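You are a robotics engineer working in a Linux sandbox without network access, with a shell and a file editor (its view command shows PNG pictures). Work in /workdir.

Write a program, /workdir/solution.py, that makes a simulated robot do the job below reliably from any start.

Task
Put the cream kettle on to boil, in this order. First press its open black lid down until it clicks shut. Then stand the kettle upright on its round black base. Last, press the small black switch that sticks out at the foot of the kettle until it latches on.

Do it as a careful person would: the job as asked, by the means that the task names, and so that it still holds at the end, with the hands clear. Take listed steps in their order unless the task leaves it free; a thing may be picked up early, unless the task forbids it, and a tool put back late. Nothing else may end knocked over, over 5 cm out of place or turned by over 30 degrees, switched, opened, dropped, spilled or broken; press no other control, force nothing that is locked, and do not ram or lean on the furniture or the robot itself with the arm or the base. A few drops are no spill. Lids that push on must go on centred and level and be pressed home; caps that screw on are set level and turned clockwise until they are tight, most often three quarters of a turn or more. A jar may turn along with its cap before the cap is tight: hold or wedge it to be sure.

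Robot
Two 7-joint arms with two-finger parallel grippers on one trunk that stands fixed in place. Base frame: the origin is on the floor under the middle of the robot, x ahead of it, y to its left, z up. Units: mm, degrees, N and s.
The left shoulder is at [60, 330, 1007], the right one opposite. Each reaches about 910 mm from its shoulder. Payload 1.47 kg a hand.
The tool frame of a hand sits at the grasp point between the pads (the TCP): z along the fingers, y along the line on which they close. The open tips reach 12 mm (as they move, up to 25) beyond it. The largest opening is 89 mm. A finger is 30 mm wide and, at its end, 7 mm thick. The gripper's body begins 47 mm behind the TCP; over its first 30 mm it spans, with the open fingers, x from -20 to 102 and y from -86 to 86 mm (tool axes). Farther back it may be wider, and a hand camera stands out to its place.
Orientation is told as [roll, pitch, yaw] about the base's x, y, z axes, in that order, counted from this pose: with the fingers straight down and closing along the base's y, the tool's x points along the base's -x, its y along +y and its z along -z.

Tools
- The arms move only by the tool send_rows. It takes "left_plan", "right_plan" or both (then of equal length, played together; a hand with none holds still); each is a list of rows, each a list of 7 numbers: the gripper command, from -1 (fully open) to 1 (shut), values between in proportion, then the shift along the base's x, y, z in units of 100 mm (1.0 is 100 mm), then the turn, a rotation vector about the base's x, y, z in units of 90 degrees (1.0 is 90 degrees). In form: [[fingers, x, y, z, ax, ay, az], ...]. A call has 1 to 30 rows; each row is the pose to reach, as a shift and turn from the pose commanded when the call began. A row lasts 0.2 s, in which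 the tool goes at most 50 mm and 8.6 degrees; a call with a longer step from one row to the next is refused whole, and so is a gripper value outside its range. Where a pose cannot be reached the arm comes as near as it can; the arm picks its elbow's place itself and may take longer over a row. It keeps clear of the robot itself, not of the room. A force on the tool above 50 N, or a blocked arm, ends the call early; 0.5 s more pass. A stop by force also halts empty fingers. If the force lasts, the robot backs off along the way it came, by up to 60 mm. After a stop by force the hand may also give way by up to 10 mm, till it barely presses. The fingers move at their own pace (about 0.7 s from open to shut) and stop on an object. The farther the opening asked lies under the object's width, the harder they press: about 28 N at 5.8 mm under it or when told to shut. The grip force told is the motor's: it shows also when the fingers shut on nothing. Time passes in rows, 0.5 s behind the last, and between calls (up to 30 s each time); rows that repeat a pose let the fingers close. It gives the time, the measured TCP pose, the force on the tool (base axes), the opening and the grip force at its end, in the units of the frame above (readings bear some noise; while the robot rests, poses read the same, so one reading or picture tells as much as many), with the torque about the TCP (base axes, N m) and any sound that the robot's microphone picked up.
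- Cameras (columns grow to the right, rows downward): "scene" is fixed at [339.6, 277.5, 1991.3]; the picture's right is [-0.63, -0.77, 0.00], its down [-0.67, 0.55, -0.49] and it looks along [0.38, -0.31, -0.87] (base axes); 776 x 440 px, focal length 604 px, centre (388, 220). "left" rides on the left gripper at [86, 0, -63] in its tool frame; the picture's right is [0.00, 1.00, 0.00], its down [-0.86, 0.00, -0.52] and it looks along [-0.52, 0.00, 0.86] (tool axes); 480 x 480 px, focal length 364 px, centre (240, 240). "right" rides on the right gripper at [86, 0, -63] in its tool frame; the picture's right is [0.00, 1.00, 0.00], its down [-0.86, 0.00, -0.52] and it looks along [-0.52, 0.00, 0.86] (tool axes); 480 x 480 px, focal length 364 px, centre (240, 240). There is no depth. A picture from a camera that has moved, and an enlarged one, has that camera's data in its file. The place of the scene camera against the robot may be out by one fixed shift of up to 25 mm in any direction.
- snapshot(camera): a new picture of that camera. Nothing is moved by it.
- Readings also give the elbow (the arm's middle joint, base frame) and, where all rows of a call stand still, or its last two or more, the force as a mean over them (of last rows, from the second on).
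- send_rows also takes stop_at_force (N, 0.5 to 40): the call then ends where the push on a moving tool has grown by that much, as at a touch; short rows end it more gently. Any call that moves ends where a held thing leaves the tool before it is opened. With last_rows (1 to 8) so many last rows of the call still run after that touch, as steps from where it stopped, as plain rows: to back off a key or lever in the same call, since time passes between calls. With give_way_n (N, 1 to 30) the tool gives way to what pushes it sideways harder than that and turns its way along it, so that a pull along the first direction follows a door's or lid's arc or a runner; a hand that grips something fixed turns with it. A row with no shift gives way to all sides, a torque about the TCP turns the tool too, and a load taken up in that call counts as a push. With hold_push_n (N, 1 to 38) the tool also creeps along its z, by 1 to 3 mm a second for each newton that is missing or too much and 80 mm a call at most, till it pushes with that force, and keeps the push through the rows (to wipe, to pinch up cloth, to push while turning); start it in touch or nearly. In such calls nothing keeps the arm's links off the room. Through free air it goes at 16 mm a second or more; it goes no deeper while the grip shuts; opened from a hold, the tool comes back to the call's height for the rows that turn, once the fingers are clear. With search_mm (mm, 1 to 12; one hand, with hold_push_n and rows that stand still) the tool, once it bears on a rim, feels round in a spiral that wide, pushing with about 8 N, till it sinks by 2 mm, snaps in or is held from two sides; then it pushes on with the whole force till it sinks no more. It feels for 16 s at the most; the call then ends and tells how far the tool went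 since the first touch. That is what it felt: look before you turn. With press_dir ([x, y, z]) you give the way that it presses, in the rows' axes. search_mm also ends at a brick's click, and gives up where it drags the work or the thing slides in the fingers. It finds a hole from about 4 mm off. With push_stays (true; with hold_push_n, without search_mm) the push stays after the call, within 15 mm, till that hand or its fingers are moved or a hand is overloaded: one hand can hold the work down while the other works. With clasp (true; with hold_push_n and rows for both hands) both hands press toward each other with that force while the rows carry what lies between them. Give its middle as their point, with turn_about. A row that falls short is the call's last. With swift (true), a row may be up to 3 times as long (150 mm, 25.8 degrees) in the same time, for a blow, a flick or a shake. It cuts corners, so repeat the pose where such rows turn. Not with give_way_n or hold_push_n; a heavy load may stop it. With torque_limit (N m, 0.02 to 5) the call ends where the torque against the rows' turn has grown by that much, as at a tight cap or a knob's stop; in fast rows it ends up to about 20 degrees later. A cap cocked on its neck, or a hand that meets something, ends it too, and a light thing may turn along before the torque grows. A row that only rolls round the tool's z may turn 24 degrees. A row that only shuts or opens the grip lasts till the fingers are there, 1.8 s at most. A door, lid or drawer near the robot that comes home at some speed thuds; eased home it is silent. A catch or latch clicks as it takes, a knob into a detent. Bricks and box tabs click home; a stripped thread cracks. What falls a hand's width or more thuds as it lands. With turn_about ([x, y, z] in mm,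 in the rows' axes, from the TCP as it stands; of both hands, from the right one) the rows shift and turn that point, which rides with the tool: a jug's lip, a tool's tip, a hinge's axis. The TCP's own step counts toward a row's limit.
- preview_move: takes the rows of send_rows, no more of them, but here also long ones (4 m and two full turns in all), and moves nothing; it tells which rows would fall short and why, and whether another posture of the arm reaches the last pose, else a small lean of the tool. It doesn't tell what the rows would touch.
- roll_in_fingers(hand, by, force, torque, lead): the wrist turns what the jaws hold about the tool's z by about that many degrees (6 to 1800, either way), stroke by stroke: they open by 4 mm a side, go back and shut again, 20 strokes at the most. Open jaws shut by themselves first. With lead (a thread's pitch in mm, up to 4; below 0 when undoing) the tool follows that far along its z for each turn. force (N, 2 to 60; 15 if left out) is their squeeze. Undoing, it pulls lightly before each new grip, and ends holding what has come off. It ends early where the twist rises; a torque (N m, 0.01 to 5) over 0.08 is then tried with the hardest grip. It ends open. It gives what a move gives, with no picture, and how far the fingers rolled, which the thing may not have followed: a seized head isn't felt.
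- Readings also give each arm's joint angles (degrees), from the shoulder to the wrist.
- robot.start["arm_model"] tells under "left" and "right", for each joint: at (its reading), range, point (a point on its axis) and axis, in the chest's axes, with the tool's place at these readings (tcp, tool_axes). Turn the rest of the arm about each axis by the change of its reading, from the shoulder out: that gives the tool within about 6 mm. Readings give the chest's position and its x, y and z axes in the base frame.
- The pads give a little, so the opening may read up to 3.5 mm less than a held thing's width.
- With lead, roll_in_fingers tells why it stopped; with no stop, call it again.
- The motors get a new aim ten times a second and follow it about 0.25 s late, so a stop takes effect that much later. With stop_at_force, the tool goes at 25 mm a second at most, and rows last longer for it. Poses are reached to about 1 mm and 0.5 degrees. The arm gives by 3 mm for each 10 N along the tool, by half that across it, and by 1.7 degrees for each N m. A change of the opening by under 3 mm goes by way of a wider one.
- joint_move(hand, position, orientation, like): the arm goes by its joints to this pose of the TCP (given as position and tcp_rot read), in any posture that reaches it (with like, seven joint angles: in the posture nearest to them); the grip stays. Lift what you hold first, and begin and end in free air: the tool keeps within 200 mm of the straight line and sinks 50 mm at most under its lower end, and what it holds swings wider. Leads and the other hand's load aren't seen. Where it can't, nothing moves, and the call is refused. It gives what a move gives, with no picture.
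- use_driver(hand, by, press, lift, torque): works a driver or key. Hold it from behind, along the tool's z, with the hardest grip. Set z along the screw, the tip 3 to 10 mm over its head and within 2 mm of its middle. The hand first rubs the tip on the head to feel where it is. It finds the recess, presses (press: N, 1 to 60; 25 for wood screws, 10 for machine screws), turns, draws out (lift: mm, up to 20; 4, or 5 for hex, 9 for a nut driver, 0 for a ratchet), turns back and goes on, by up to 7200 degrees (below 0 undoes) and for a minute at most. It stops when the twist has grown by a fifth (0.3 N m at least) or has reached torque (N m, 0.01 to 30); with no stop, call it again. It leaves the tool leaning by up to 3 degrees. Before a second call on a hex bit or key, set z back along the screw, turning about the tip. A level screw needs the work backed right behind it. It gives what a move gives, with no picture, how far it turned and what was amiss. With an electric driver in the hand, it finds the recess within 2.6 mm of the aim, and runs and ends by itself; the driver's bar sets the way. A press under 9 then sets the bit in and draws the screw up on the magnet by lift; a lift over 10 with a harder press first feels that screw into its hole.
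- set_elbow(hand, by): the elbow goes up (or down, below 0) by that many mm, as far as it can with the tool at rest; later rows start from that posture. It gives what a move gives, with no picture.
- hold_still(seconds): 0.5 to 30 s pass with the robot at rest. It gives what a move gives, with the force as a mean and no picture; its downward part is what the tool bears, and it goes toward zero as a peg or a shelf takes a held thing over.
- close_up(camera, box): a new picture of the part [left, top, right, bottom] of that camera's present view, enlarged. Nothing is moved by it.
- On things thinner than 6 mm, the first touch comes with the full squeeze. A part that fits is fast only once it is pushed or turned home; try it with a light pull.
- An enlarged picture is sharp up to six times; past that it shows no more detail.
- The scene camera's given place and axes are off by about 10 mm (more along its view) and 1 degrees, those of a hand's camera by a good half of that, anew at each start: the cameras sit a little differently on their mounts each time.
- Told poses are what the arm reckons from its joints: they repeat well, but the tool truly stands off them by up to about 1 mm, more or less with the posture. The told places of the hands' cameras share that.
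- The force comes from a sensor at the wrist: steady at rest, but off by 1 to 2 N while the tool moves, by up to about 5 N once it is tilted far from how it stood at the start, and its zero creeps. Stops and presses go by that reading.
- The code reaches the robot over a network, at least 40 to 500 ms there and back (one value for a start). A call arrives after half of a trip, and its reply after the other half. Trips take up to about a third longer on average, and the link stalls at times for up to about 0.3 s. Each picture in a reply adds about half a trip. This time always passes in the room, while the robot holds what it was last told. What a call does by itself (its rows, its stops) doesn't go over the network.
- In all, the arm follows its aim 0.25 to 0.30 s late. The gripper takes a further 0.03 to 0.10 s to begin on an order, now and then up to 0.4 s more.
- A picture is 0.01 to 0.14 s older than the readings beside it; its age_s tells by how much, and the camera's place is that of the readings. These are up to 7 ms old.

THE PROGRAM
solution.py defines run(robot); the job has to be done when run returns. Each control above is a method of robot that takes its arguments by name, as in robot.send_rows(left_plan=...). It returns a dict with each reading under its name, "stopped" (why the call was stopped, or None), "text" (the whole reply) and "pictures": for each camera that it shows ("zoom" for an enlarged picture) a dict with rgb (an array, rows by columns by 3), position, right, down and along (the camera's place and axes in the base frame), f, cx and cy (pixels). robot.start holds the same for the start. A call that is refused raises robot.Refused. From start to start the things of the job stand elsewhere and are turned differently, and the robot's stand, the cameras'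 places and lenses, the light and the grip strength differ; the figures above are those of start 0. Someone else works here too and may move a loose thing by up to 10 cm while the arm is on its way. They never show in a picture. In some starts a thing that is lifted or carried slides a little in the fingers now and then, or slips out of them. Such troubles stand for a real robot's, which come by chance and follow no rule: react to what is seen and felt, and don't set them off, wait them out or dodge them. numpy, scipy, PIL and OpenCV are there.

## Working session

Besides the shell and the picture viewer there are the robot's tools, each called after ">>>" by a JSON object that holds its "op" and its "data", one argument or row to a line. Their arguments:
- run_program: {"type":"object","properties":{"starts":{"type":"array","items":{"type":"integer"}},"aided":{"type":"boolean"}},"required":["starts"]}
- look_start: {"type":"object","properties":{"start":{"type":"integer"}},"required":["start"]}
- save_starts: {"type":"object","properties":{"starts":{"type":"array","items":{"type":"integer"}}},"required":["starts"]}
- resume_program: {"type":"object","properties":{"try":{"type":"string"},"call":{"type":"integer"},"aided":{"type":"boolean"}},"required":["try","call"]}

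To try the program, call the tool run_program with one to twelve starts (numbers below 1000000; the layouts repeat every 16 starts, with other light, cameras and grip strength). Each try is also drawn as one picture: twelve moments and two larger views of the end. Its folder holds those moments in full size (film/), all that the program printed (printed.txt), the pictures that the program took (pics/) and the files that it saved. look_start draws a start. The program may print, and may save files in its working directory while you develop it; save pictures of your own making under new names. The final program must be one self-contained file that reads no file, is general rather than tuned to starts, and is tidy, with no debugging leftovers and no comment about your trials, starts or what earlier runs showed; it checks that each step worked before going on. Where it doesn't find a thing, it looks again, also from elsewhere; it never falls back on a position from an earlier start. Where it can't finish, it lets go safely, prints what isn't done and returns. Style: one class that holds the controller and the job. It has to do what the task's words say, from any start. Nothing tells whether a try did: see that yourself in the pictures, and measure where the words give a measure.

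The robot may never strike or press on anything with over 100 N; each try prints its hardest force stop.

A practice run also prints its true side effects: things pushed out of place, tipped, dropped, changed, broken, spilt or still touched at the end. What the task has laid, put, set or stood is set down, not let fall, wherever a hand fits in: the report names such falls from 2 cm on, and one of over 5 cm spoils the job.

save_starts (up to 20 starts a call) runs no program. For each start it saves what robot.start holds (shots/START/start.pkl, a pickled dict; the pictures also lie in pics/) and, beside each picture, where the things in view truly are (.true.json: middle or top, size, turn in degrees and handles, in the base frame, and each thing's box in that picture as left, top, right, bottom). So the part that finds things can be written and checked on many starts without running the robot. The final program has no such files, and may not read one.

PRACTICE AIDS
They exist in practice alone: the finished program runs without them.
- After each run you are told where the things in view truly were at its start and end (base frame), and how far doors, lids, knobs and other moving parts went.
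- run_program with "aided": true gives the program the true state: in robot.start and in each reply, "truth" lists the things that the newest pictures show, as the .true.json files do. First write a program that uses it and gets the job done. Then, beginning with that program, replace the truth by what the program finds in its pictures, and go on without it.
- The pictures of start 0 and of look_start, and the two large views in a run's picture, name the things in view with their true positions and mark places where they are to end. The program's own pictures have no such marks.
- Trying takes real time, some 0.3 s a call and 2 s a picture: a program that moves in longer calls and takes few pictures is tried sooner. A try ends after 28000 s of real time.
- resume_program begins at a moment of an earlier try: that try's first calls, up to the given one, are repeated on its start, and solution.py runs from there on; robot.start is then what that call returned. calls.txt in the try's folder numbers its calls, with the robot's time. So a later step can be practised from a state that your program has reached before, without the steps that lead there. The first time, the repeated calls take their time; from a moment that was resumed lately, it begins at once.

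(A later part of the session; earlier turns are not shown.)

```bash
cd /workdir/dev; wc -l sol.py; sed -n 1,420p sol.py
```

```text
1474 sol.py
"""Put the kettle on to boil: shut its lid, stand it on its base, latch its switch.

Kettle and base are found by fitting the outlines of their black parts to the pictures of all
three cameras; the same fit corrects how the cameras sit on their mounts. Every move is chosen
from a set of candidates that are checked against a model of the arms and of the things on the
counter. Lengths are in mm, angles in degrees, and a frame is a 4 x 4 matrix.
"""
from collections import Counter, namedtuple
from functools import partial
from itertools import product

import cv2
import numpy as np
from numpy.linalg import inv, norm
from scipy.ndimage import map_coordinates
from scipy.spatial.transform import Rotation

X, Y, Z = np.eye(3)
HANDS = ("left", "right")
OTHER = {"left": "right", "right": "left"}
OPEN = 88.8

# The kettle's frame lies in the middle of its foot, with x toward the handle.
COUNTER = 910.0
DISH_FLOOR = 17.0
DISH_RIM = 22.0
LID_OPEN = 82.0
SWITCH_ON = 14.0
SWITCH_SIDE = -60.0
KNOB_TOP = np.array([-74.3, 0.0, 27.3])
PADDLE_TOP = np.array([42.0, 0.0, 3.0])
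HANDLE = [(58, 180), (97.6, 180.4), (111.5, 174.7), (121.4, 160.1),
          (126.5, 74.3), (122.6, 58), (110.1, 45.4), (74, 35.5)]

# The belief is one vector: errors of the camera mounts, the kettle, its two joints, the base.
MOUNT = {"left": slice(0, 6), "right": slice(6, 12), "scene": slice(12, 18)}
KETTLE = slice(18, 24)
LID, SWITCH = 24, 25
BASE = slice(26, 28)

View = namedtuple("View", "camera rgb frame focal centre balls fingers")
Fit = namedtuple("Fit", "belief covariance tally")
Plan = namedtuple("Plan", "hand path track choice")


def frame(position=(0, 0, 0), turn=(0, 0, 0)):
    """Frames from positions and rotation vectors."""
    position, turn = np.broadcast_arrays(np.asarray(position, float), np.asarray(turn, float))
    axes = Rotation.from_rotvec(turn.reshape(-1, 3).copy(), degrees=True).as_matrix()
    result = np.zeros(position.shape[:-1] + (4, 4))
    result[..., :3, :3] = axes.reshape(position.shape + (3,))
    result[..., :3, 3] = position
    result[..., 3, 3] = 1
    return result


def aim(position, heading, pitch, roll=0.0):
    """A tool frame that points along a heading, pitched down, its camera on top at roll 0."""
    tilted = frame(position, heading * Z) @ frame(turn=(pitch + 90) * Y)
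    return tilted @ frame(turn=(roll + 180) * Z)


def place(frames, points):
    return np.asarray(points) @ np.swapaxes(frames[..., :3, :3], -1, -2) + frames[..., None, :3, 3]


def difference(start, end):
    """The shift and the rotation vector that lead from one frame to another."""
    axes = end[..., :3, :3] @ np.swapaxes(start[..., :3, :3], -1, -2)
    turn = Rotation.from_matrix(axes.reshape(-1, 3, 3)).as_rotvec(degrees=True)
    return end[..., :3, 3] - start[..., :3, 3], turn.reshape(axes.shape[:-1])


def moved(start, shift=(0, 0, 0), turn=(0, 0, 0)):
    """A frame shifted, and turned about its own origin, in the base's axes."""
    return frame(start[:3, 3] + shift, turn) @ frame(-start[:3, 3]) @ start


def between(frames, stride, swing):
    """Frames in small steps through the given ones, the first included."""
    steps = [frames[0]]
    for start, end in zip(frames, frames[1:]):
        shift, turn = difference(start, end)
        count = int(max(norm(shift) / stride, norm(turn) / swing)) + 1
        share = np.arange(1, count + 1)[:, None] / count
        steps.extend(moved(start, share * shift, share * turn))
    return np.array(steps)


def unit(vectors):
    return vectors / (norm(vectors, axis=-1, keepdims=True) + 1e-9)


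def bearing(vector):
    return np.degrees(np.arctan2(vector[1], vector[0]))


def wrapped(angle):
    return (angle + 180) % 360 - 180


def ring(radius, height, count, middle=0.0):
    angle = np.linspace(0, 2 * np.pi, count + 1)
    return np.column_stack([middle + radius * np.cos(angle), radius * np.sin(angle),
                            np.full(count + 1, height)])


# Signed distances to the solids, each in its own frame.

def to_line(u, v, corners):
    corners = np.asarray(corners, float)
    edge = np.diff(corners, axis=0)
    u, v = u[..., None] - corners[:-1, 0], v[..., None] - corners[:-1, 1]
    share = np.clip((u * edge[:, 0] + v * edge[:, 1]) / (edge ** 2).sum(1), 0, 1)
    return np.sqrt(((u - share * edge[:, 0]) ** 2 + (v - share * edge[:, 1]) ** 2).min(-1))


def to_turned(points, profile):
    radius, height = np.hypot(points[..., 0], points[..., 1]), points[..., 2]
    radii, heights = np.transpose(profile)
    distance = to_line(radius, height, [(0, heights[0]), *profile, (0, heights[-1])])
    inside = radius < np.interp(height, heights, radii, left=0, right=0)
    return np.where(inside, -distance, distance)


def to_box(points, middle, half):
    excess = np.abs(points - middle) - half
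    return norm(np.maximum(excess, 0), axis=-1) + np.minimum(excess.max(-1), 0)


def to_tube(points, corners, radius):
    return np.hypot(to_line(points[..., 0], points[..., 2], corners), points[..., 1]) - radius


def to_lid(points):
    profile = [(51, -7), (52, -3), (58, -2.5), (58, 2.6), (35, 8.1), (5, 10.1)]
    plate = np.maximum(to_turned(points + 60.7 * X, profile), -points[..., 0] - 102.3)
    knob = to_turned(points + 74.3 * X, [(1, 10), (1, 22), (7.1, 22.5)]) - 4.7
    return np.minimum(plate, knob)


SOLIDS = {
    "body": lambda p: np.minimum(to_turned(p, [(78.2, 15.3), (78.7, 25), (70.8, 100), (59.6, 196)]),
                                 to_tube(p, [(-52, 160), (-68, 186)], 12)),
    "foot": lambda p: to_turned(p, [(76.9, 0), (78.2, 15.3)]),
    "handle": lambda p: to_tube(p, HANDLE, 11.2),
    "lid": to_lid,
    "switch": lambda p: np.minimum(to_box(p, (39.1, 0, 0), (11.1, 10.1, 0)),
                                   to_box(p, (14, 0, 0), (13, 2.5, 0))) - 2.9,
    "base": lambda p: to_turned(p, [(89.5, 0), (90.2, DISH_RIM)]),
    "fingers": lambda p: to_box(np.abs(p + 20 * Z), (0, 48.5, 0), (14.2, 3, 30.1)) - 1,
    "mug": lambda p: np.minimum(to_turned(p, [(48, 0), (48, 96)]),
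                                to_box(p, (60, 0, 50), (20, 16, 38))),
}
KETTLE_PARTS = ("body", "foot", "handle", "lid", "switch")
WORK_PARTS = (*KETTLE_PARTS, "base")


def wire(corners, radius=0.0, spacing=5.0):
    """Rows of point, tangent and radius along a line whose sides can show as an outline."""
    rows = []
    for start, end in zip(np.array(corners, float), np.array(corners[1:], float)):
        count = max(1, round(norm(end - start) / spacing))
        rows += [[*(start + (end - start) * (i + 0.5) / count), *unit(end - start), radius]
                 for i in range(count)]
    return rows


def lid_edge(radius, height):
    return np.maximum(ring(radius, height, 64, -60.7), (-102.3, -np.inf, -np.inf))


WIRES = {part: np.array(rows) for part, rows in {
    "foot": wire(ring(76.9, 0, 72)) + wire(ring(78.2, 15.3, 72)),
    "handle": wire([(x, 0, z) for x, z in [(75, 180.2), *HANDLE[1:-1], (90, 39.9)]], 11.2, 4),
    "lid": (wire(lid_edge(58, 2.6)) + wire(lid_edge(58, -2.5)) + wire(lid_edge(51, -7))
            + wire(ring(7.1, 22.5, 16, -74.3), 4.7)),
    "switch": wire([(28, -10.1, 0), (50.2, -10.1, 0), (50.2, 10.1, 0), (28, 10.1, 0)], 2.9, 2.5),
    "base": wire(ring(89.5, 0, 80)) + wire(ring(90.2, DISH_RIM, 80)),
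    "fingers": sum((wire([(-14.2, 45.5 * s, -16), (-14.2, 45.5 * s, 10.2), (14.2, 45.4 * s, 10.2),
                          (14.2, 51.5 * s, 10.0), (14.2, 51.5 * s, 0)], 1, 2)
                    for s in (-1, 1)), []),
}.items()}


def kettle_frames(kettle, lid=0.0, switch=0.0):
    hinge = frame((61, 0, 199), lid * Y)
    pivot = frame(turn=SWITCH_SIDE * Z) @ frame((72, 0, 22), switch * Y)
    return dict(body=kettle, foot=kettle, handle=kettle, lid=kettle @ hinge, switch=kettle @ pivot)


def thing_frames(belief):
    x, y, z, lean_x, lean_y, yaw = belief[KETTLE]
    kettle = frame((x, y, z), (lean_x, lean_y, 0)) @ frame(turn=yaw * Z)
    return dict(kettle_frames(kettle, belief[LID], belief[SWITCH]),
                base=frame((*belief[BASE], COUNTER)))


def distances(frames, points):
    """Distances from points to each of the solids that the frames place."""
    return np.stack([SOLIDS[part]((points - at[:3, 3]) @ at[:3, :3])
                     for part, at in frames.items()], -1)


def first_hits(frames, eye, points):
    """The name of the solid that the ray through each point meets first, or ''."""
    far, way = norm(points - eye, axis=1), unit(points - eye)
    run = np.maximum(far - 350, 20)
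    hits = np.full(len(points), "", "U8")
    live = np.arange(len(points))
    while len(live):
        gaps = distances(frames, eye + run[live, None] * way[live])
        gap = gaps.min(1)
        met = gap < 0.1
        hits[live[met]] = np.array(list(frames))[gaps.argmin(1)[met]]
        run[live] += np.maximum(gap, 2)
        live = live[~met & (run[live] < far[live] + 500)]
    return hits


# The hand as a set of balls, in rows of x, y, z, radius and whether the ball is black.

def tip_length(width):
    return np.sqrt(55 ** 2 - (width / 2 - 8.9) ** 2) - 30.6


def finger_balls(width):
    y, z = width / 2, tip_length(width)
    balls = [(x, y + 3.6, z - back, 3.7)
             for x in (-11.8, -4, 4, 11.8) for back in range(3, 42, 6)]
    balls += [(x, y + 7, z - back, 6.5) for x in (-4, 4) for back in (20, 29, 38)]
    balls += [(x, y + 10, z - 46, 7) for x in (-10, 0, 10)]
    return np.array([(x, side * y, z, r, 1) for x, y, z, r in balls for side in (-1, 1)])


def palm_balls(width):
    y, z = width / 2, tip_length(width)
    links = [(0, y + 18, z - 53, 11), (0, y + 27, z - 62, 10), (0, 0.6 * y + 55, -46 - 0.7 * y, 9),
             (-9, y / 2 + 15, z / 2 - 58, 9), (9, y / 2 + 15, z / 2 - 58, 9)]
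    balls = [(x, side * y, z, r, 1) for x, y, z, r in links for side in (-1, 1)]
    balls += [(-42, 0, -107, 25, 1), (90, 0, -78, 24, 1), (58, 0, -112, 14, 1)]
    balls += [(x, y, -64, 16, 0) for x in (-8, 8) for y in (-42, -21, 0, 21, 42)]
    balls += [(0, y, -97, 32, 0) for y in (-28, 0, 28)] + [(0, y, -138, 41, 0) for y in (-15, 15)]
    return np.array(balls + [(0, 0, z, 45, 0) for z in (-180, -220, -262)])


def placed_balls(frames, balls):
    middles = place(frames, balls[:, :3])
    return np.concatenate([middles, np.broadcast_to(balls[:, 3:], middles.shape[:-1] + (2,))], -1)


def hand_balls(tools, width):
    return placed_balls(tools, np.vstack([finger_balls(width), palm_balls(width)]))


def clearance(frames, balls):
    return (distances(frames, balls[..., :3]).min(-1) - balls[..., 3]).min(-1)


# Pictures.

def camera_frame(view, belief):
    mount = belief[MOUNT[view.camera]]
    return view.frame @ frame(mount[:3], mount[3:])


def project(view, camera, points):
    local = (points - camera[:3, 3]) @ camera[:3, :3]
    return view.focal * local[..., :2] / np.maximum(local[..., 2:], 1) + view.centre


def behind_robot(view, eye, points):
    """Which points the robot hides, or backs with one of its black parts."""
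    middles, radii, black = view.balls[:, :3] - eye, view.balls[:, 3], view.balls[:, 4] > 0
    along = unit(points - eye) @ middles.T
    aside = (middles ** 2).sum(1) - along ** 2
    crossed = (aside < (radii + 2 + 0.012 * along) ** 2) & (along > radii + 15)
    return (crossed & (black | (along < norm(points - eye, axis=1)[:, None]))).any(1)


def outlines(view, belief):
    """For each black part, the points and normals (in its frame) of its outline on light ground."""
    frames = dict(thing_frames(belief), **view.fingers)
    eye = camera_frame(view, belief)[:3, 3]
    names, points, normals = [], [], []
    for part in frames.keys() & WIRES.keys():
        middle, tangent, radius = np.split(WIRES[part], [3, 6], axis=1)
        middle = place(frames[part], middle)
        side = unit(np.cross(tangent @ frames[part][:3, :3].T, middle - eye))
        names += [part] * 2 * len(side)
        points += [middle + radius * side, middle - radius * side]
        normals += [side, -side]
    names, points, normals = np.array(names), np.vstack(points), np.vstack(normals)
    pixels = project(view, camera_frame(view, belief), points)
    keep = ((pixels > 4) & (pixels < np.array(view.rgb.shape[1::-1]) - 4)).all(1)
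    keep &= (names == "fingers") | ~behind_robot(view, eye, points)
    margin = np.maximum(2.5 * norm(points - eye, axis=1, keepdims=True) / view.focal, 2)
    for offset in (0.7, margin, -1.5):
        hits = first_hits(frames, eye, (points + offset * normals)[keep])
        light = (hits == "") | ((hits == "body") & (names[keep] != "lid"))
        keep[keep] = light if np.min(offset) > 0 else hits == names[keep]
    return {part: (place(inv(frames[part]), points[keep & (names == part)]),
                   normals[keep & (names == part)] @ frames[part][:3, :3])
            for part in sorted(set(names[keep]))}


def find_edges(view, pixels, normals, reach):
    """How far along each normal the picture steps from black to light, and whether it does."""
    steps = np.arange(-reach - 1, reach + 2.6, 0.25)
    across = normals[:, ::-1] * (1, -1)
    spots = (pixels[:, None, None] + steps[:, None, None] * normals[:, None, None]
             + np.array([-1, 0, 1])[:, None] * across[:, None, None] - 0.5)
    red = map_coordinates(view.rgb[..., 0], [spots[..., 1], spots[..., 0]], float,
                          order=1, mode="nearest").mean(2)
    inner, outer, beyond, steps = red[:, :-14], red[:, 8:-6], red[:, 14:], steps[4:-10]
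    rise, ground = outer - inner, np.minimum(outer, beyond)
    merit = (ground - inner) * (inner < 0.72 * ground) * np.exp(-0.5 * (steps / reach) ** 2)
    best = merit.argmax(1)[:, None]
    weight = np.maximum(rise - 0.5 * np.take_along_axis(rise, best, 1), 0)
    weight *= np.abs(steps - steps[best]) < 1.3
    blur = 0.2  # blur eats into black things by this many pixels
    return (weight * steps).sum(1) / (weight.sum(1) + 1e-9) + blur, merit.max(1) > 12


def fit_outlines(views, belief, covariance, reaches):
    """The belief that lays the outlines on the pictures' edges, sought over shrinking reaches.

    The tally gives, for each camera and part, how many outline points lie on an edge, of how many.
    """
    prior, stiffness, belief = belief, inv(covariance), belief.copy()
    for reach in reaches:
        trials = belief + 0.01 * np.vstack([np.zeros(len(belief)), np.eye(len(belief))])
        things = [thing_frames(trial) for trial in trials]
        slopes, misses, weights, scales, tally = [], [], [], [], {}
        for view in views:
            cameras = [camera_frame(view, trial) for trial in trials]
            for part, (points, normals) in outlines(view, belief).items():
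                frames = [{**each, **view.fingers}[part] for each in things]
                pixels = np.array([project(view, camera, place(at, points))
                                   for camera, at in zip(cameras, frames)])
                out = project(view, cameras[0], place(frames[0], points + 0.1 * normals))
                out = unit(out - pixels[0])
                size = norm(place(frames[0], points[:1]) - cameras[0][:3, 3]) / view.focal
                span = np.clip(round(reach / size), 3, 30)
                miss, seen = find_edges(view, pixels[0], out, span)
                noise = np.hypot(0.4, 0.4 / size)
                slopes.append(((pixels[1:] - pixels[0]) * out).sum(-1).T / 0.01)
                misses.append(miss)
                trust = 0.15 if part == "fingers" else 1
                weights.append(trust * seen / noise ** 2 / (2 + len(miss) / 12))
                scales.append(np.full(len(miss), span / 3))
                tally[view.camera, part] = np.sum(seen & (np.abs(miss) < 2.5 * noise)), len(miss)
        if not tally:
            return Fit(prior, covariance, tally)
        slopes, misses, weights, scales = map(np.concatenate, (slopes, misses, weights, scales))
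        step = np.zeros(len(belief))
        for widen in (3, 2, 1.5, 1, 1, 1):
            robust = weights / (1 + ((misses - slopes @ step) / (widen * scales)) ** 2) ** 2
            robust /= np.maximum(scales / 2, 1)
            information = stiffness + (slopes.T * robust) @ slopes
            pull = (slopes.T * robust) @ misses + stiffness @ (prior - belief)
            step = np.linalg.solve(information, pull)
        belief += step
    return Fit(belief, inv(information), tally)


def agreement(fit, parts, cameras=MOUNT):
    """The share of these parts' outline that lies on edges; low where little of it shows."""
    counts = [fit.tally.get(key, (0, 0)) for key in product(cameras, parts)]
    on_edge, total = np.sum(counts, axis=0)
    return on_edge / (total + 4)


def kettle_agreement(fit):
    return min(agreement(fit, KETTLE_PARTS), agreement(fit, ["handle", "switch"]) + 0.1)


def colour_maps(view, belief, known):
    """Evidence from -1 to 1 for each colour; 0 where the robot or a known kettle is in the way."""
    camera = camera_frame(view, belief)
    red, green, blue = cv2.split(cv2.GaussianBlur(view.rgb.astype(np.float32), (0, 0), 1.5) + 1)
    wood = (red > 1.25 * blue) & (red < 1.6 * green) & (red > np.percentile(red, 40))
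    wood = wood if wood.any() else red > 0
    black = np.clip((0.5 - red / np.median(red[wood])) / 0.1, -1, 1)
    pale = np.clip((blue / red - np.median((blue / red)[wood]) - 0.08) / 0.05, -1, 1)
    ruddy = np.clip((red / green / np.median((red / green)[wood]) - 1.18) / 0.15, -0.3, 1)
    maps = dict(black=black, light=-black, cream=np.minimum(pale, -black), red=ruddy)
    usable = np.ones(red.shape, np.float32)
    for ball in np.vstack([view.balls, *known]):
        depth = (ball[:3] - camera[:3, 3]) @ camera[:3, 2]
        if depth > ball[3] + 15:
            middle = tuple(int(v) for v in project(view, camera, ball[:3]))
            cv2.circle(usable, middle, int(1.15 * view.focal * ball[3] / depth) + 2, 0, -1)
    usable[[0, -1]] = usable[:, [0, -1]] = 0
    return {colour: evidence * usable for colour, evidence in maps.items()}


def kettle_pattern(lid):
    """Groups of colour, points and least facing of the camera, by which the kettle is searched."""
    parts = kettle_frames(np.eye(4), lid)
    bar = WIRES["handle"][::4, :3]
    return [("black", place(parts["lid"], np.vstack([ring(38, 3, 9, -60), [(-60, 0, 3)]])), -2),
            ("black", bar, -0.5),
            ("black", place(parts["switch"], ring(5, 0, 3, 38)), -0.3),
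            ("light", np.vstack([bar[3:-2] + 30 * Y, bar[3:-2] - 30 * Y]), -0.5),
            ("light", ring(110, 0, 14), -0.2),
            ("cream", np.vstack([ring(76, 45, 14), ring(70, 110, 14), ring(63, 165, 14)]), 0.1),
            ("cream", np.vstack([ring(78, 30, 12), ring(62, 180, 12)]), 0.1)]


BASE_PATTERN = [("black", ring(75, 18, 16), -2), ("black", ring(35, 18, 8), -2),
                ("light", ring(112, 5, 16), -2)]
MUG_PATTERN = [("red", np.vstack([ring(40, height, 12) for height in (15, 45, 72)]), 0.2),
               ("red", np.array([(52, 0, 76), (62, 0, 72), (70, 0, 62), (71, 0, 48)]), -0.7)]


def search(views, belief, pattern, spots, yaws=(0,), known=()):
    """Rows of score, x, y, z and yaw for the places that fit the pattern best."""
    scores = np.zeros((len(yaws), len(spots)))
    for view in views:
```

```bash
cd /workdir/dev; sed -n 420,900p sol.py
```

```text
    for view in views:
        camera, maps = camera_frame(view, belief), colour_maps(view, belief, known)
        toward = unit((camera[:3, 3] - spots) * (1, 1, 0))
        for (row, yaw), (colour, points, facing) in product(enumerate(yaws), pattern):
            points = place(frame(turn=yaw * Z), points)
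            shown = toward @ unit(points * (1, 1, 0)).T > facing
            u, v = project(view, camera, spots[:, None] + points).T
            height, width = maps[colour].shape
            evidence = maps[colour][np.clip(v, 0, height - 1).astype(int),
                                    np.clip(u, 0, width - 1).astype(int)].T
            scores[row] += (evidence * shown).sum(1) / (shown.sum(1) + 1) / len(pattern)
    best = []
    for _ in range(4):
        row, spot = np.unravel_index(scores.argmax(), scores.shape)
        best.append([scores[row, spot], *spots[spot], yaws[row]])
        alike = np.abs(wrapped(np.array(yaws) - yaws[row])) < 25
        scores[np.ix_(alike, norm(spots - spots[spot], axis=1) < 35)] = -np.inf
    return np.array(best)


def line_on_dish(view, belief):
    """By what share the darkest thin line across the base's dish is darker than its sides."""
    chords = grid(range(-64, 65, 2), range(-40, 41, 4), DISH_RIM)
    points = place(upright((*belief[BASE], COUNTER), np.arange(0, 180, 4)), chords)
    u, v = np.moveaxis(project(view, camera_frame(view, belief), points) - 0.5, -1, 0)
    grey = map_coordinates(view.rgb.mean(2), [v, u], order=1).reshape(45, 65, 21) + 5
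    return np.median(1 - grey[:, 3:-3] / np.minimum(grey[:, :-6], grey[:, 6:]), axis=2).max()


def grid(xs, ys, height):
    return np.array([(x, y, height) for x in xs for y in ys], float)


COUNTER_SPOTS = grid(np.arange(480, 1080, 12), np.arange(-480, 420, 12), COUNTER)


# The grip: the fingers straddle the handle's bar slantwise, one inside the loop and one outside
# and lower, so that the kettle's weight wedges the bar between them instead of turning it.
SLANT = 42.0
ENTRY_WIDTH = 80.0
LOOSE_WIDTH = 68.0
HOLD_WIDTH = 55.0
GRIP_RISE = 12.0
CARRY_HEIGHT = 36.0
CORD_HEIGHT = 66.0
LEAST_LOAD = 7.0
CLEAR_OF_BASE = 190.0
KETTLE_BALLS = np.array([(0, 0, 20, 82, 0), (0, 0, 95, 80, 0), (0, 0, 170, 80, 0),
                         (112, 0, 60, 28, 0), (112, 0, 115, 28, 0), (105, 0, 170, 30, 0),
                         (55, -95, 22, 22, 0)])

FULL_STRETCH = 641.0
CARRY_REACH = 930.0
PULL_LIMIT = 44.0
SHOULDER_TORQUE = 50.0
HOME = np.array([0.0, 0, 0, 95, 0, 35, 0])
LOOKOUTS = [{"left": ((430, 330, 1420), (760, 80, 950)),
             "right": ((430, -260, 1420), (800, -80, 930))},
            {"left": ((520, 380, 1480), (700, 200, 950)),
             "right": ((560, -300, 1450), (900, -220, 920))},
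            {"left": ((560, 200, 1450), (900, -60, 950)),
             "right": ((420, -180, 1480), (680, 60, 950))}]


def straddle(skew, pitch):
    """The tool, in the kettle's frame, with its open fingers round the handle's bar."""
    return aim((124.3, 0, 117 - 0.35 * pitch), 180 + skew, pitch, SLANT) @ frame(12 * Z)


def backed(tool, distance):
    return tool @ frame(-distance * Z)


def upright(position, yaw):
    return frame(position, np.multiply.outer(yaw, Z))


def resting(spot, base):
    """Position and lean of a kettle that stands at this spot, on the counter or on its base."""
    distance, inward = norm(base - spot), unit(base - spot)
    if distance < 90:
        return (*spot, COUNTER + DISH_RIM - 2, 0, 0)
    lean = np.arctan2(DISH_RIM, distance - 13) if distance < 167 else 0
    return (*spot, COUNTER + 77 * np.sin(lean), *np.degrees(lean) * inward[::-1] * (1, -1))


def looking(eye, target):
    """The tool frame that puts the hand's camera at the eye, facing the target."""
    way = np.subtract(target, eye)
    pitch = np.degrees(np.arctan2(-way[2], norm(way[:2]))) - 31
    return aim(eye, bearing(way), pitch) @ frame((-86, 0, 63))


def touching(tool, frames, side):
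    """The shut hand, brought toward this frame from one side until its fingers meet a solid."""
    tool = moved(tool, 70 * side)
    for _ in range(8):
        tool = moved(tool, -clearance(frames, placed_balls(tool, finger_balls(0))) * side)
    return tool


def on_fingertip(tool):
    """The frame that puts the lower edge of the shut fingertips where this frame's origin is."""
    return tool @ frame((14, 0, 1 - tip_length(0)))


class KettleJob:
    """The controller and the job. A step that does not go as planned raises RuntimeError."""

    def __init__(self, robot):
        self.robot = robot
        self.readings = dict(robot.start)
        self.width = {hand: min(self.readings[hand + "_width"], OPEN) for hand in HANDS}
        self.arms = {hand: self.arm_model(hand) for hand in HANDS}
        self.random = np.random.default_rng(0)
        self.clicked = False

        self.belief = np.zeros(28)
        self.belief[LID] = LID_OPEN
        hand_error, scene_error = [5] * 3 + [0.6] * 3, [18] * 3 + [1] * 3
        self.covariance = np.diag(np.square(2 * hand_error + scene_error + [10] * 10))
        self.cameras = list(HANDS)
        self.found = self.sure = False
        self.mug = None
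        self.cord_on_dish = False

        self.pulls = []
        self.grip = None
        self.free_spot = None
        self.free_force = {hand: np.zeros(3) for hand in HANDS}
        self.way_out = None
        self.lid_pressed = False

    # The job.

    def run(self):
        troubles = Counter()
        for _ in range(24):
            try:
                if not self.sure and not self.survey():
                    raise RuntimeError("the kettle or its base is not to be found")
                step = self.next_step()
                if step is None:
                    print("Done: the lid is shut, the kettle is on its base and switched on.")
                    if self.cord_on_dish:
                        print("Mind: the cord lay across the base and runs under the kettle.")
                    return
                step()
            except (RuntimeError, self.robot.Refused) as trouble:
                print("Setback:", trouble)
                self.recover()
                troubles[str(trouble)] += 1
                if max(troubles.values()) > 3:
                    break
        print("Not done:", ", ".join(self.open_points()) or "the last check")

    def open_points(self):
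        states = {"finding the kettle and its base": self.sure,
                  "shutting the lid": self.lid_shut(),
                  "standing the kettle on its base": self.sure and self.seated(),
                  "switching it on": self.sure and self.switched_on()}
        return [name for name, done in states.items() if not done]

    def next_step(self):
        if not self.lid_shut():
            return self.shut_lid
        if not self.seated():
            return self.pull_base if self.base_too_far() else self.bring_to_base
        return None if self.switched_on() else self.switch_on

    def lid_shut(self):
        return self.lid_pressed and self.belief[LID] < 4

    def seated(self):
        """Whether the kettle stands in the dish, as level as a cord across it allows."""
        _, _, z, *lean, _ = self.belief[KETTLE]
        errors = self.off_base(), abs(z - COUNTER - DISH_FLOOR), norm(lean)
        return all(np.less(errors, (11, 8, 5) if self.cord_on_dish else (8, 3, 1.4)))

    def switched_on(self):
        return self.belief[SWITCH] > 0.65 * SWITCH_ON

    def recover(self):
        """Set down what is held, take the hand out, and look again."""
        for step in (self.carry_back, self.put_down, self.withdraw, self.look):
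            try:
                step()
            except (RuntimeError, self.robot.Refused) as trouble:
                print("Setback while recovering:", trouble)

    def shut_lid(self):
        plan = self.choose("the lid", 0, self.lid_options())
        self.get_ready(plan, 0)
        hand, path = plan.hand, self.lid_path(*plan.choice)
        self.way_out, self.clicked = (hand, 90 * Z, 0), False
        if self.follow(hand, path[:-1], stop_at_force=10):
            raise RuntimeError("the hand met something on its way over the lid")
        pressed = self.follow(hand, path[-1:], stride=4, stop_at_force=9)
        self.withdraw()
        self.belief[LID] = 0
        self.look()
        self.lid_pressed = self.clicked or pressed
        if not self.lid_shut():
            raise RuntimeError("the lid is not shut")

    def lid_options(self):
        kettle, yaw = self.kettle(), self.belief[KETTLE][5]
        falling = [kettle_frames(kettle, a) for a in range(82, 0, -10) if a < self.belief[LID] + 6]
        for hand, offset, pitch, radius in product(HANDS, (0, -20, 20, -40, 40), (22, 34, 46),
                                                   (76, 96, 106)):
            heading = bearing(kettle[:3, 3] - self.shoulder(hand)) + offset
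            path = self.lid_path(heading, pitch, radius)
            palm = placed_balls(path, palm_balls(0))
            gap = min(clearance(frames, palm[:4]).min() for frames in falling)
            gap = min(gap, clearance(kettle_frames(kettle), palm).min())
            entry = clearance(falling[0], hand_balls(between(path[:2], 10, 10), 0)).min()
            if min(gap, entry) > 7:
                cost = (25 * np.cos(np.radians(heading - yaw)) + 0.2 * abs(offset) - min(gap, 25)
                        + 0.5 * (radius - 76) + max(self.stretch(hand, path).max() - 590, 0))
                yield cost, hand, path, (heading, pitch, radius)

    def lid_path(self, heading, pitch, radius):
        """Shut fingers follow the lid down, this far from its hinge, and then press on its knob."""
        angles = [a for a in (82, 73, 62, 48, 32, 16) if a < self.belief[LID] + 6] or [16]
        lids = [kettle_frames(self.kettle(), angle)["lid"] for angle in angles]
        arc = [touching(backed(aim(place(lid, [(-radius, 0, 20)])[0], heading, pitch), 15),
                        {"lid": lid}, lid[:3, 2]) for lid in lids]
        start = moved(arc[0], 18 * lids[0][:3, 2])
        knob = place(kettle_frames(self.kettle())["lid"], [KNOB_TOP])[0]
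        press = on_fingertip(aim(knob, heading, pitch))
        return np.array([moved(start, 55 * Z), start, *arc,
                         moved(press, 12 * Z), moved(press, -9 * Z)])

    def base_too_far(self):
        return (norm((self.base() - self.shoulder("right"))[:2]) > CARRY_REACH
                and self.off_base() > CLEAR_OF_BASE
                and len(self.pulls) < 4 and norm(sum(self.pulls)) < PULL_LIMIT - 6)

    def pull_base(self):
        """Draw the base a little nearer with a fingertip pressed into its dish."""
        self.pulls.append(np.zeros(3))
        plan = self.choose("the base", 0, self.pull_options())
        self.get_ready(plan, 0)
        hand, path, before = plan.hand, self.pull_path(*plan.choice), self.base()
        self.way_out = (hand, 60 * Z, 30)
        self.creep(hand, [moved(path[1], 20 * Z)])
        if self.follow(hand, [moved(path[1], -8 * Z)], stride=2.5, stop_at_force=6):
            pressed = moved(self.tool(hand), -2.5 * Z)
            pulled = moved(pressed, difference(path[1], path[2])[0])
            self.follow(hand, [pressed, pulled, pulled, moved(pulled, 15 * Z)], stride=3)
        self.withdraw()
        self.look()
        self.pulls[-1] = self.base() - before

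    def pull_options(self):
        line = bearing(self.base() - self.shoulder("right"))
        for side, offset, pitch in product((-5, -20, -35), (12, 0, -12, -24), (20, 26)):
            choice = (line + 180 + side, line + offset, pitch)
            path = self.pull_path(*choice)
            if clearance(kettle_frames(self.kettle()), hand_balls(path, 0)).min() > 20:
                yield self.stretch("right", path).max() - 2 * pitch, "right", path, choice

    def pull_path(self, side, heading, pitch):
        """At first toward the shoulder; after that the way in which the cord let the base go."""
        inward, pulled = (self.shoulder("right") - self.base()) * (1, 1, 0), sum(self.pulls)
        way, most = (unit(pulled), 35) if norm(pulled) > 6 else (unit(inward), 22)
        needed = (norm(inward) - CARRY_REACH + 14) / max(way @ unit(inward), 0.3)
        shift = min(needed, most, PULL_LIMIT - norm(pulled)) * way
        spot = place(upright(self.base(), side), [(60, 0, DISH_FLOOR)])[0]
        touch = on_fingertip(aim(spot, heading, pitch))
        return np.array([moved(touch, 50 * Z), touch, moved(touch, shift),
                         moved(backed(touch, 30), shift + 60 * Z)])

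    def bring_to_base(self):
        plan = self.best_plan(ENTRY_WIDTH, self.carry_options(easy=True), loaded=True)
        push = None if plan else self.best_plan(0, self.shove_options())
        if push:
            self.shove(push)
            return
        plan = plan or self.choose("the handle", ENTRY_WIDTH, self.carry_options(), loaded=True)
        grasp, heading = plan.choice
        self.pick_up(plan, grasp)
        self.carry(heading)
        self.put_down()
        self.withdraw()
        self.look()
        if not self.seated():
            raise RuntimeError("the kettle does not sit in its base")

    def carry_options(self, easy=False):
        """Grips for the right hand, with headings at the base that leave the switch in reach."""
        kettle, line = self.kettle(), bearing(self.base() - self.shoulder("right"))
        lifted = upright((*kettle[:2, 3], COUNTER + CARRY_HEIGHT), self.belief[KETTLE][5])
        for skew, pitch, offset in product((-82, -75, -68), (18, 23, 28), range(-42, 15, 7)):
            grasp, heading = straddle(skew, pitch), line + offset
            way = between(self.way_to_base(lifted, heading - 180 - skew), 50, 12)
            path = np.array([backed(kettle @ grasp, 110), kettle @ grasp, *(way @ grasp),
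                             backed(way[-1] @ grasp, 90)])
            stretch = self.stretch("right", path)
            if easy and (skew > -75 or pitch < 23 or stretch[:3].max() > 625):
                continue
            if stretch.max() < FULL_STRETCH and self.kettle_gap(way, with_base=False) > 10:
                cost = (3 * abs(skew + 77) + 2 * abs(pitch - 24) + 0.4 * abs(offset + 14)
                        + max(stretch[:2].max() - 610, 0) + max(stretch[2:].max() - 610, 0))
                yield cost, "right", path, (grasp, heading)

    def way_to_base(self, start, yaw):
        """Kettle frames: low to a stop before the base, over its rim and cord, into its dish."""
        base, position = self.base(), start[:3, 3]
        outward = (position - base) * (1, 1, 0)
        side, height = (-X, CORD_HEIGHT) if self.cord_on_dish else (unit(outward), CARRY_HEIGHT)
        shift = base + min(norm(outward), 210) * side + CARRY_HEIGHT * Z - position
        if norm(outward) < CLEAR_OF_BASE or norm(shift[:2]) < 60:
            shift = np.zeros(3)
        over = upright(base + height * Z, yaw)
        stop = moved(start, shift, difference(start, over)[1] * norm(shift) / (norm(shift) + 210))
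        return [start, stop, moved(stop, max(over[2, 3] - stop[2, 3], 0) * Z), over,
                upright(base + DISH_FLOOR * Z, yaw)]

    def pick_up(self, plan, grasp):
        hand = plan.hand
        self.get_ready(plan, OPEN, loaded=True)
        self.way_out = (hand, 0, 70)
        self.creep(hand, [backed(self.kettle() @ grasp, 55)])
        self.confirm()
        self.set_width(hand, ENTRY_WIDTH)
        self.creep(hand, [backed(self.kettle() @ grasp, 50), self.kettle() @ grasp])
        self.confirm(5)
        self.follow(hand, [self.kettle() @ grasp])
        self.free_force[hand] += self.force(hand)
        self.set_width(hand, LOOSE_WIDTH)
        self.follow(hand, [moved(self.tool(hand), GRIP_RISE * Z)], stride=5)
        self.grip = inv(self.tool(hand)) @ self.kettle()
        self.set_width(hand, HOLD_WIDTH)
        rise = COUNTER + CARRY_HEIGHT - self.belief[KETTLE][2]
        self.follow(hand, [moved(self.tool(hand), rise * Z)], stride=4)
        self.grip = inv(moved(self.tool(hand), 5 * Z)) @ moved(self.kettle(), rise * Z)
        self.check_load()

    def carry(self, heading):
        """Take the kettle low over the counter until it hangs just over the middle of the dish."""
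        for _ in range(10):
            x, y, z, *lean, yaw = self.belief[KETTLE]
            distance, base = self.off_base(), self.base()
            if norm(lean) < 2:
                if distance < 2 and z < COUNTER + DISH_RIM + 11:
                    return
                self.grip = inv(self.tool("right")) @ upright((x, y, z), yaw)
            if distance < 20:
                self.glide(upright(base + (DISH_RIM + 6) * Z, yaw))
            else:
                self.advance(upright((x, y, max(z, COUNTER + CARRY_HEIGHT)), yaw), heading)
            self.check_load()
            if distance > 20 and norm(self.base() - base) > 15 and self.off_base() < 150:
                self.cord_on_dish = True
        if self.off_base() > 4:
            raise RuntimeError("the kettle does not stay over its base")

    def advance(self, start, heading):
        """One leg of the carry, toward the heading that suits the way the kettle now hangs."""
        tool, postures, ways = self.tool("right"), self.swivels("right"), []
        yaw = bearing(start[:3, 0]) + heading - bearing(tool[:3, 2])
        for turn in range(-18, 19, 6):
            way = self.way_to_base(start, yaw + turn)
            kettles = between(way, 50, 12)
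            path = kettles @ inv(self.grip)
            if self.kettle_gap(kettles, with_base=False) > 0 and self.in_reach("right", path, OPEN):
                cost = self.rate("right", postures, [tool, *path], True)[1].min()
                cost += 1.5 * abs(turn) + max(self.stretch("right", path).max() - 610, 0)
                ways.append((cost, way, path))
        if self.off_base() > CLEAR_OF_BASE:
            self.free_spot = upright((*start[:2, 3], COUNTER + CARRY_HEIGHT), bearing(start[:3, 0]))
        if not ways:
            raise RuntimeError("the kettle has no clear way to its base")
        _, (_, stop, raised, over, _), path = min(ways, key=lambda entry: entry[0])
        self.trim_elbow("right", path, loaded=True)
        shift, turn = difference(start, stop)
        if norm(shift) > 1:
            share = min(300 / norm(shift), 1)
            legs = [start, moved(start, share * shift, share * turn)]
        else:
            legs = [raised, over]
        for leg in legs:
            self.glide(leg)

    def carry_back(self):
        """Take a kettle that hangs over the rim of its base back to where it can stand."""
        if self.grip is None or self.free_spot is None or self.load() < LEAST_LOAD:
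            return
        kettle = self.tool("right") @ self.grip
        if 4 < norm(kettle[:2, 3] - self.belief[BASE]) < CLEAR_OF_BASE:
            rise = max(kettle[2, 3], COUNTER + self.cord_on_dish * CORD_HEIGHT) - kettle[2, 3]
            self.glide(moved(kettle, rise * Z))
            self.glide(moved(self.free_spot, max(kettle[2, 3] + rise - self.free_spot[2, 3], 0) * Z))

    def glide(self, kettle):
        """Move the held kettle to this frame, starting and stopping gently."""
        start = self.tool("right") @ self.grip
        shift, turn = difference(start, kettle)
        count = int(np.clip(max(norm(shift) / 11, norm(turn) / 2.2), 3, 30))
        share = (1 - np.cos(np.linspace(0, np.pi, count + 1)[1:, None])) / 2
        if self.send("right", moved(start, share * shift, share * turn) @ inv(self.grip)):
            raise RuntimeError("the carry was stopped")

    def load(self):
        return -self.force("right")[2]

    def check_load(self):
        if self.load() < LEAST_LOAD:
            raise RuntimeError("the hand does not bear the kettle")
        self.look()
        if norm(self.belief[KETTLE][3:5]) > 14:
            raise RuntimeError("the kettle hangs askew")

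    def put_down(self):
        """Lower a held kettle until it stands, and open the fingers evenly round its handle."""
        if self.grip is None:
            return
        if self.load() > 4:
            self.follow("right", [moved(self.tool("right"), -90 * Z)], stride=2.5,
                        stop_at_force=max(self.load() - 4, 3))
        self.belief[KETTLE] = self.as_numbers(self.tool("right") @ self.grip)
        self.grip, self.way_out = None, ("right", 0, 90)
        self.set_width("right", LOOSE_WIDTH)
        try:
            self.look()
        finally:
            tool = self.tool("right")
            shift = place(self.kettle(), [(124.3, 0, 110)])[0] - tool[:3, 3]
            shift -= (shift @ tool[:3, 2]) * tool[:3, 2]
            self.follow("right", [moved(tool, shift)], stride=5, stop_at_force=4)
            self.set_width("right", ENTRY_WIDTH)

    def shove(self, plan):
        """Slide or turn the kettle on the counter so that its handle comes within reach."""
        self.get_ready(plan, 0)
        hand, path = plan.hand, self.shove_path(*plan.choice)
        self.way_out = (hand, 0, 90)
        self.creep(hand, path[:2])
        self.confirm()
        path = self.shove_path(*plan.choice)
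        stopped = self.follow(hand, path[1:-2], stride=8, swing=3, stop_at_force=16)
        self.belief[KETTLE] = self.as_numbers(self.tool(hand) @ inv(plan.choice[0]))
        self.follow(hand, [moved(self.tool(hand), difference(path[-3], path[-2])[0])], stride=8)
        self.withdraw()
        self.look()
        if stopped:
            raise RuntimeError("the kettle does not slide")

    def shove_options(self):
        """Pushes with the shut fingers, which turn the kettle by its handle or slide its body."""
        kettle, yaw = self.kettle(), self.belief[KETTLE][5]
        for side in (-1, 1):
            turns = [frame(turn=-side * angle * Z) for angle in (25, 40, 55, 70)]
            yield from self.pushes(self.handle_contacts(side), side * Y, turns)
        for way in range(-210, 0, 15):
            outward = -upright((0, 0, 0), way - yaw)[:3, 0]
            tools = [moved(aim(80 * Z, way - yaw + 90 * side, 25, -90 * side), 88 * outward)
                     for side in (-1, 1)]
            yield from self.pushes(tools, outward, [frame(-n * outward) for n in (60, 110, 160)])

    def handle_contacts(self, side):
        """Tool frames, in the kettle's frame, with the fingers against one side of the handle."""
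        spots = [((124.3, 0, 110), pitch) for pitch in (25, 40)]
        spots += [((112, 0, 170), pitch) for pitch in (40, 55, 68)]
        for (spot, pitch), heading, roll in product(spots, range(0, 360, 15), range(-90, 91, 45)):
            tool = backed(aim(spot, heading, pitch, roll), 6)
            head_on, now = -side * tool[1, 2], self.kettle() @ tool
            if (-0.4 < head_on and (roll or head_on < 0.5)
                    and min(self.stretch(hand, now) for hand in HANDS) < FULL_STRETCH):
                yield touching(tool, {"handle": np.eye(4)}, side * Y)

    def pushes(self, tools, outward, motions):
        """The options that these contacts and motions of the kettle, all in its frame, make."""
        kettle, gains = self.kettle(), []
        for motion in motions:
            trailing = -0.1 * motion[1, 3]  # the handle's weight makes it lag behind in a slide
            end = kettle @ motion @ frame(turn=trailing * Z)
            gain = self.awkwardness(kettle) - self.awkwardness(end)
            on_counter = end[0, 3] > min(kettle[0, 3] - 5, 625) and end[1, 3] < kettle[1, 3] + 20
            if gain > 8 and on_counter and self.kettle_gap(between([kettle, end], 30, 10)) > 10:
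```

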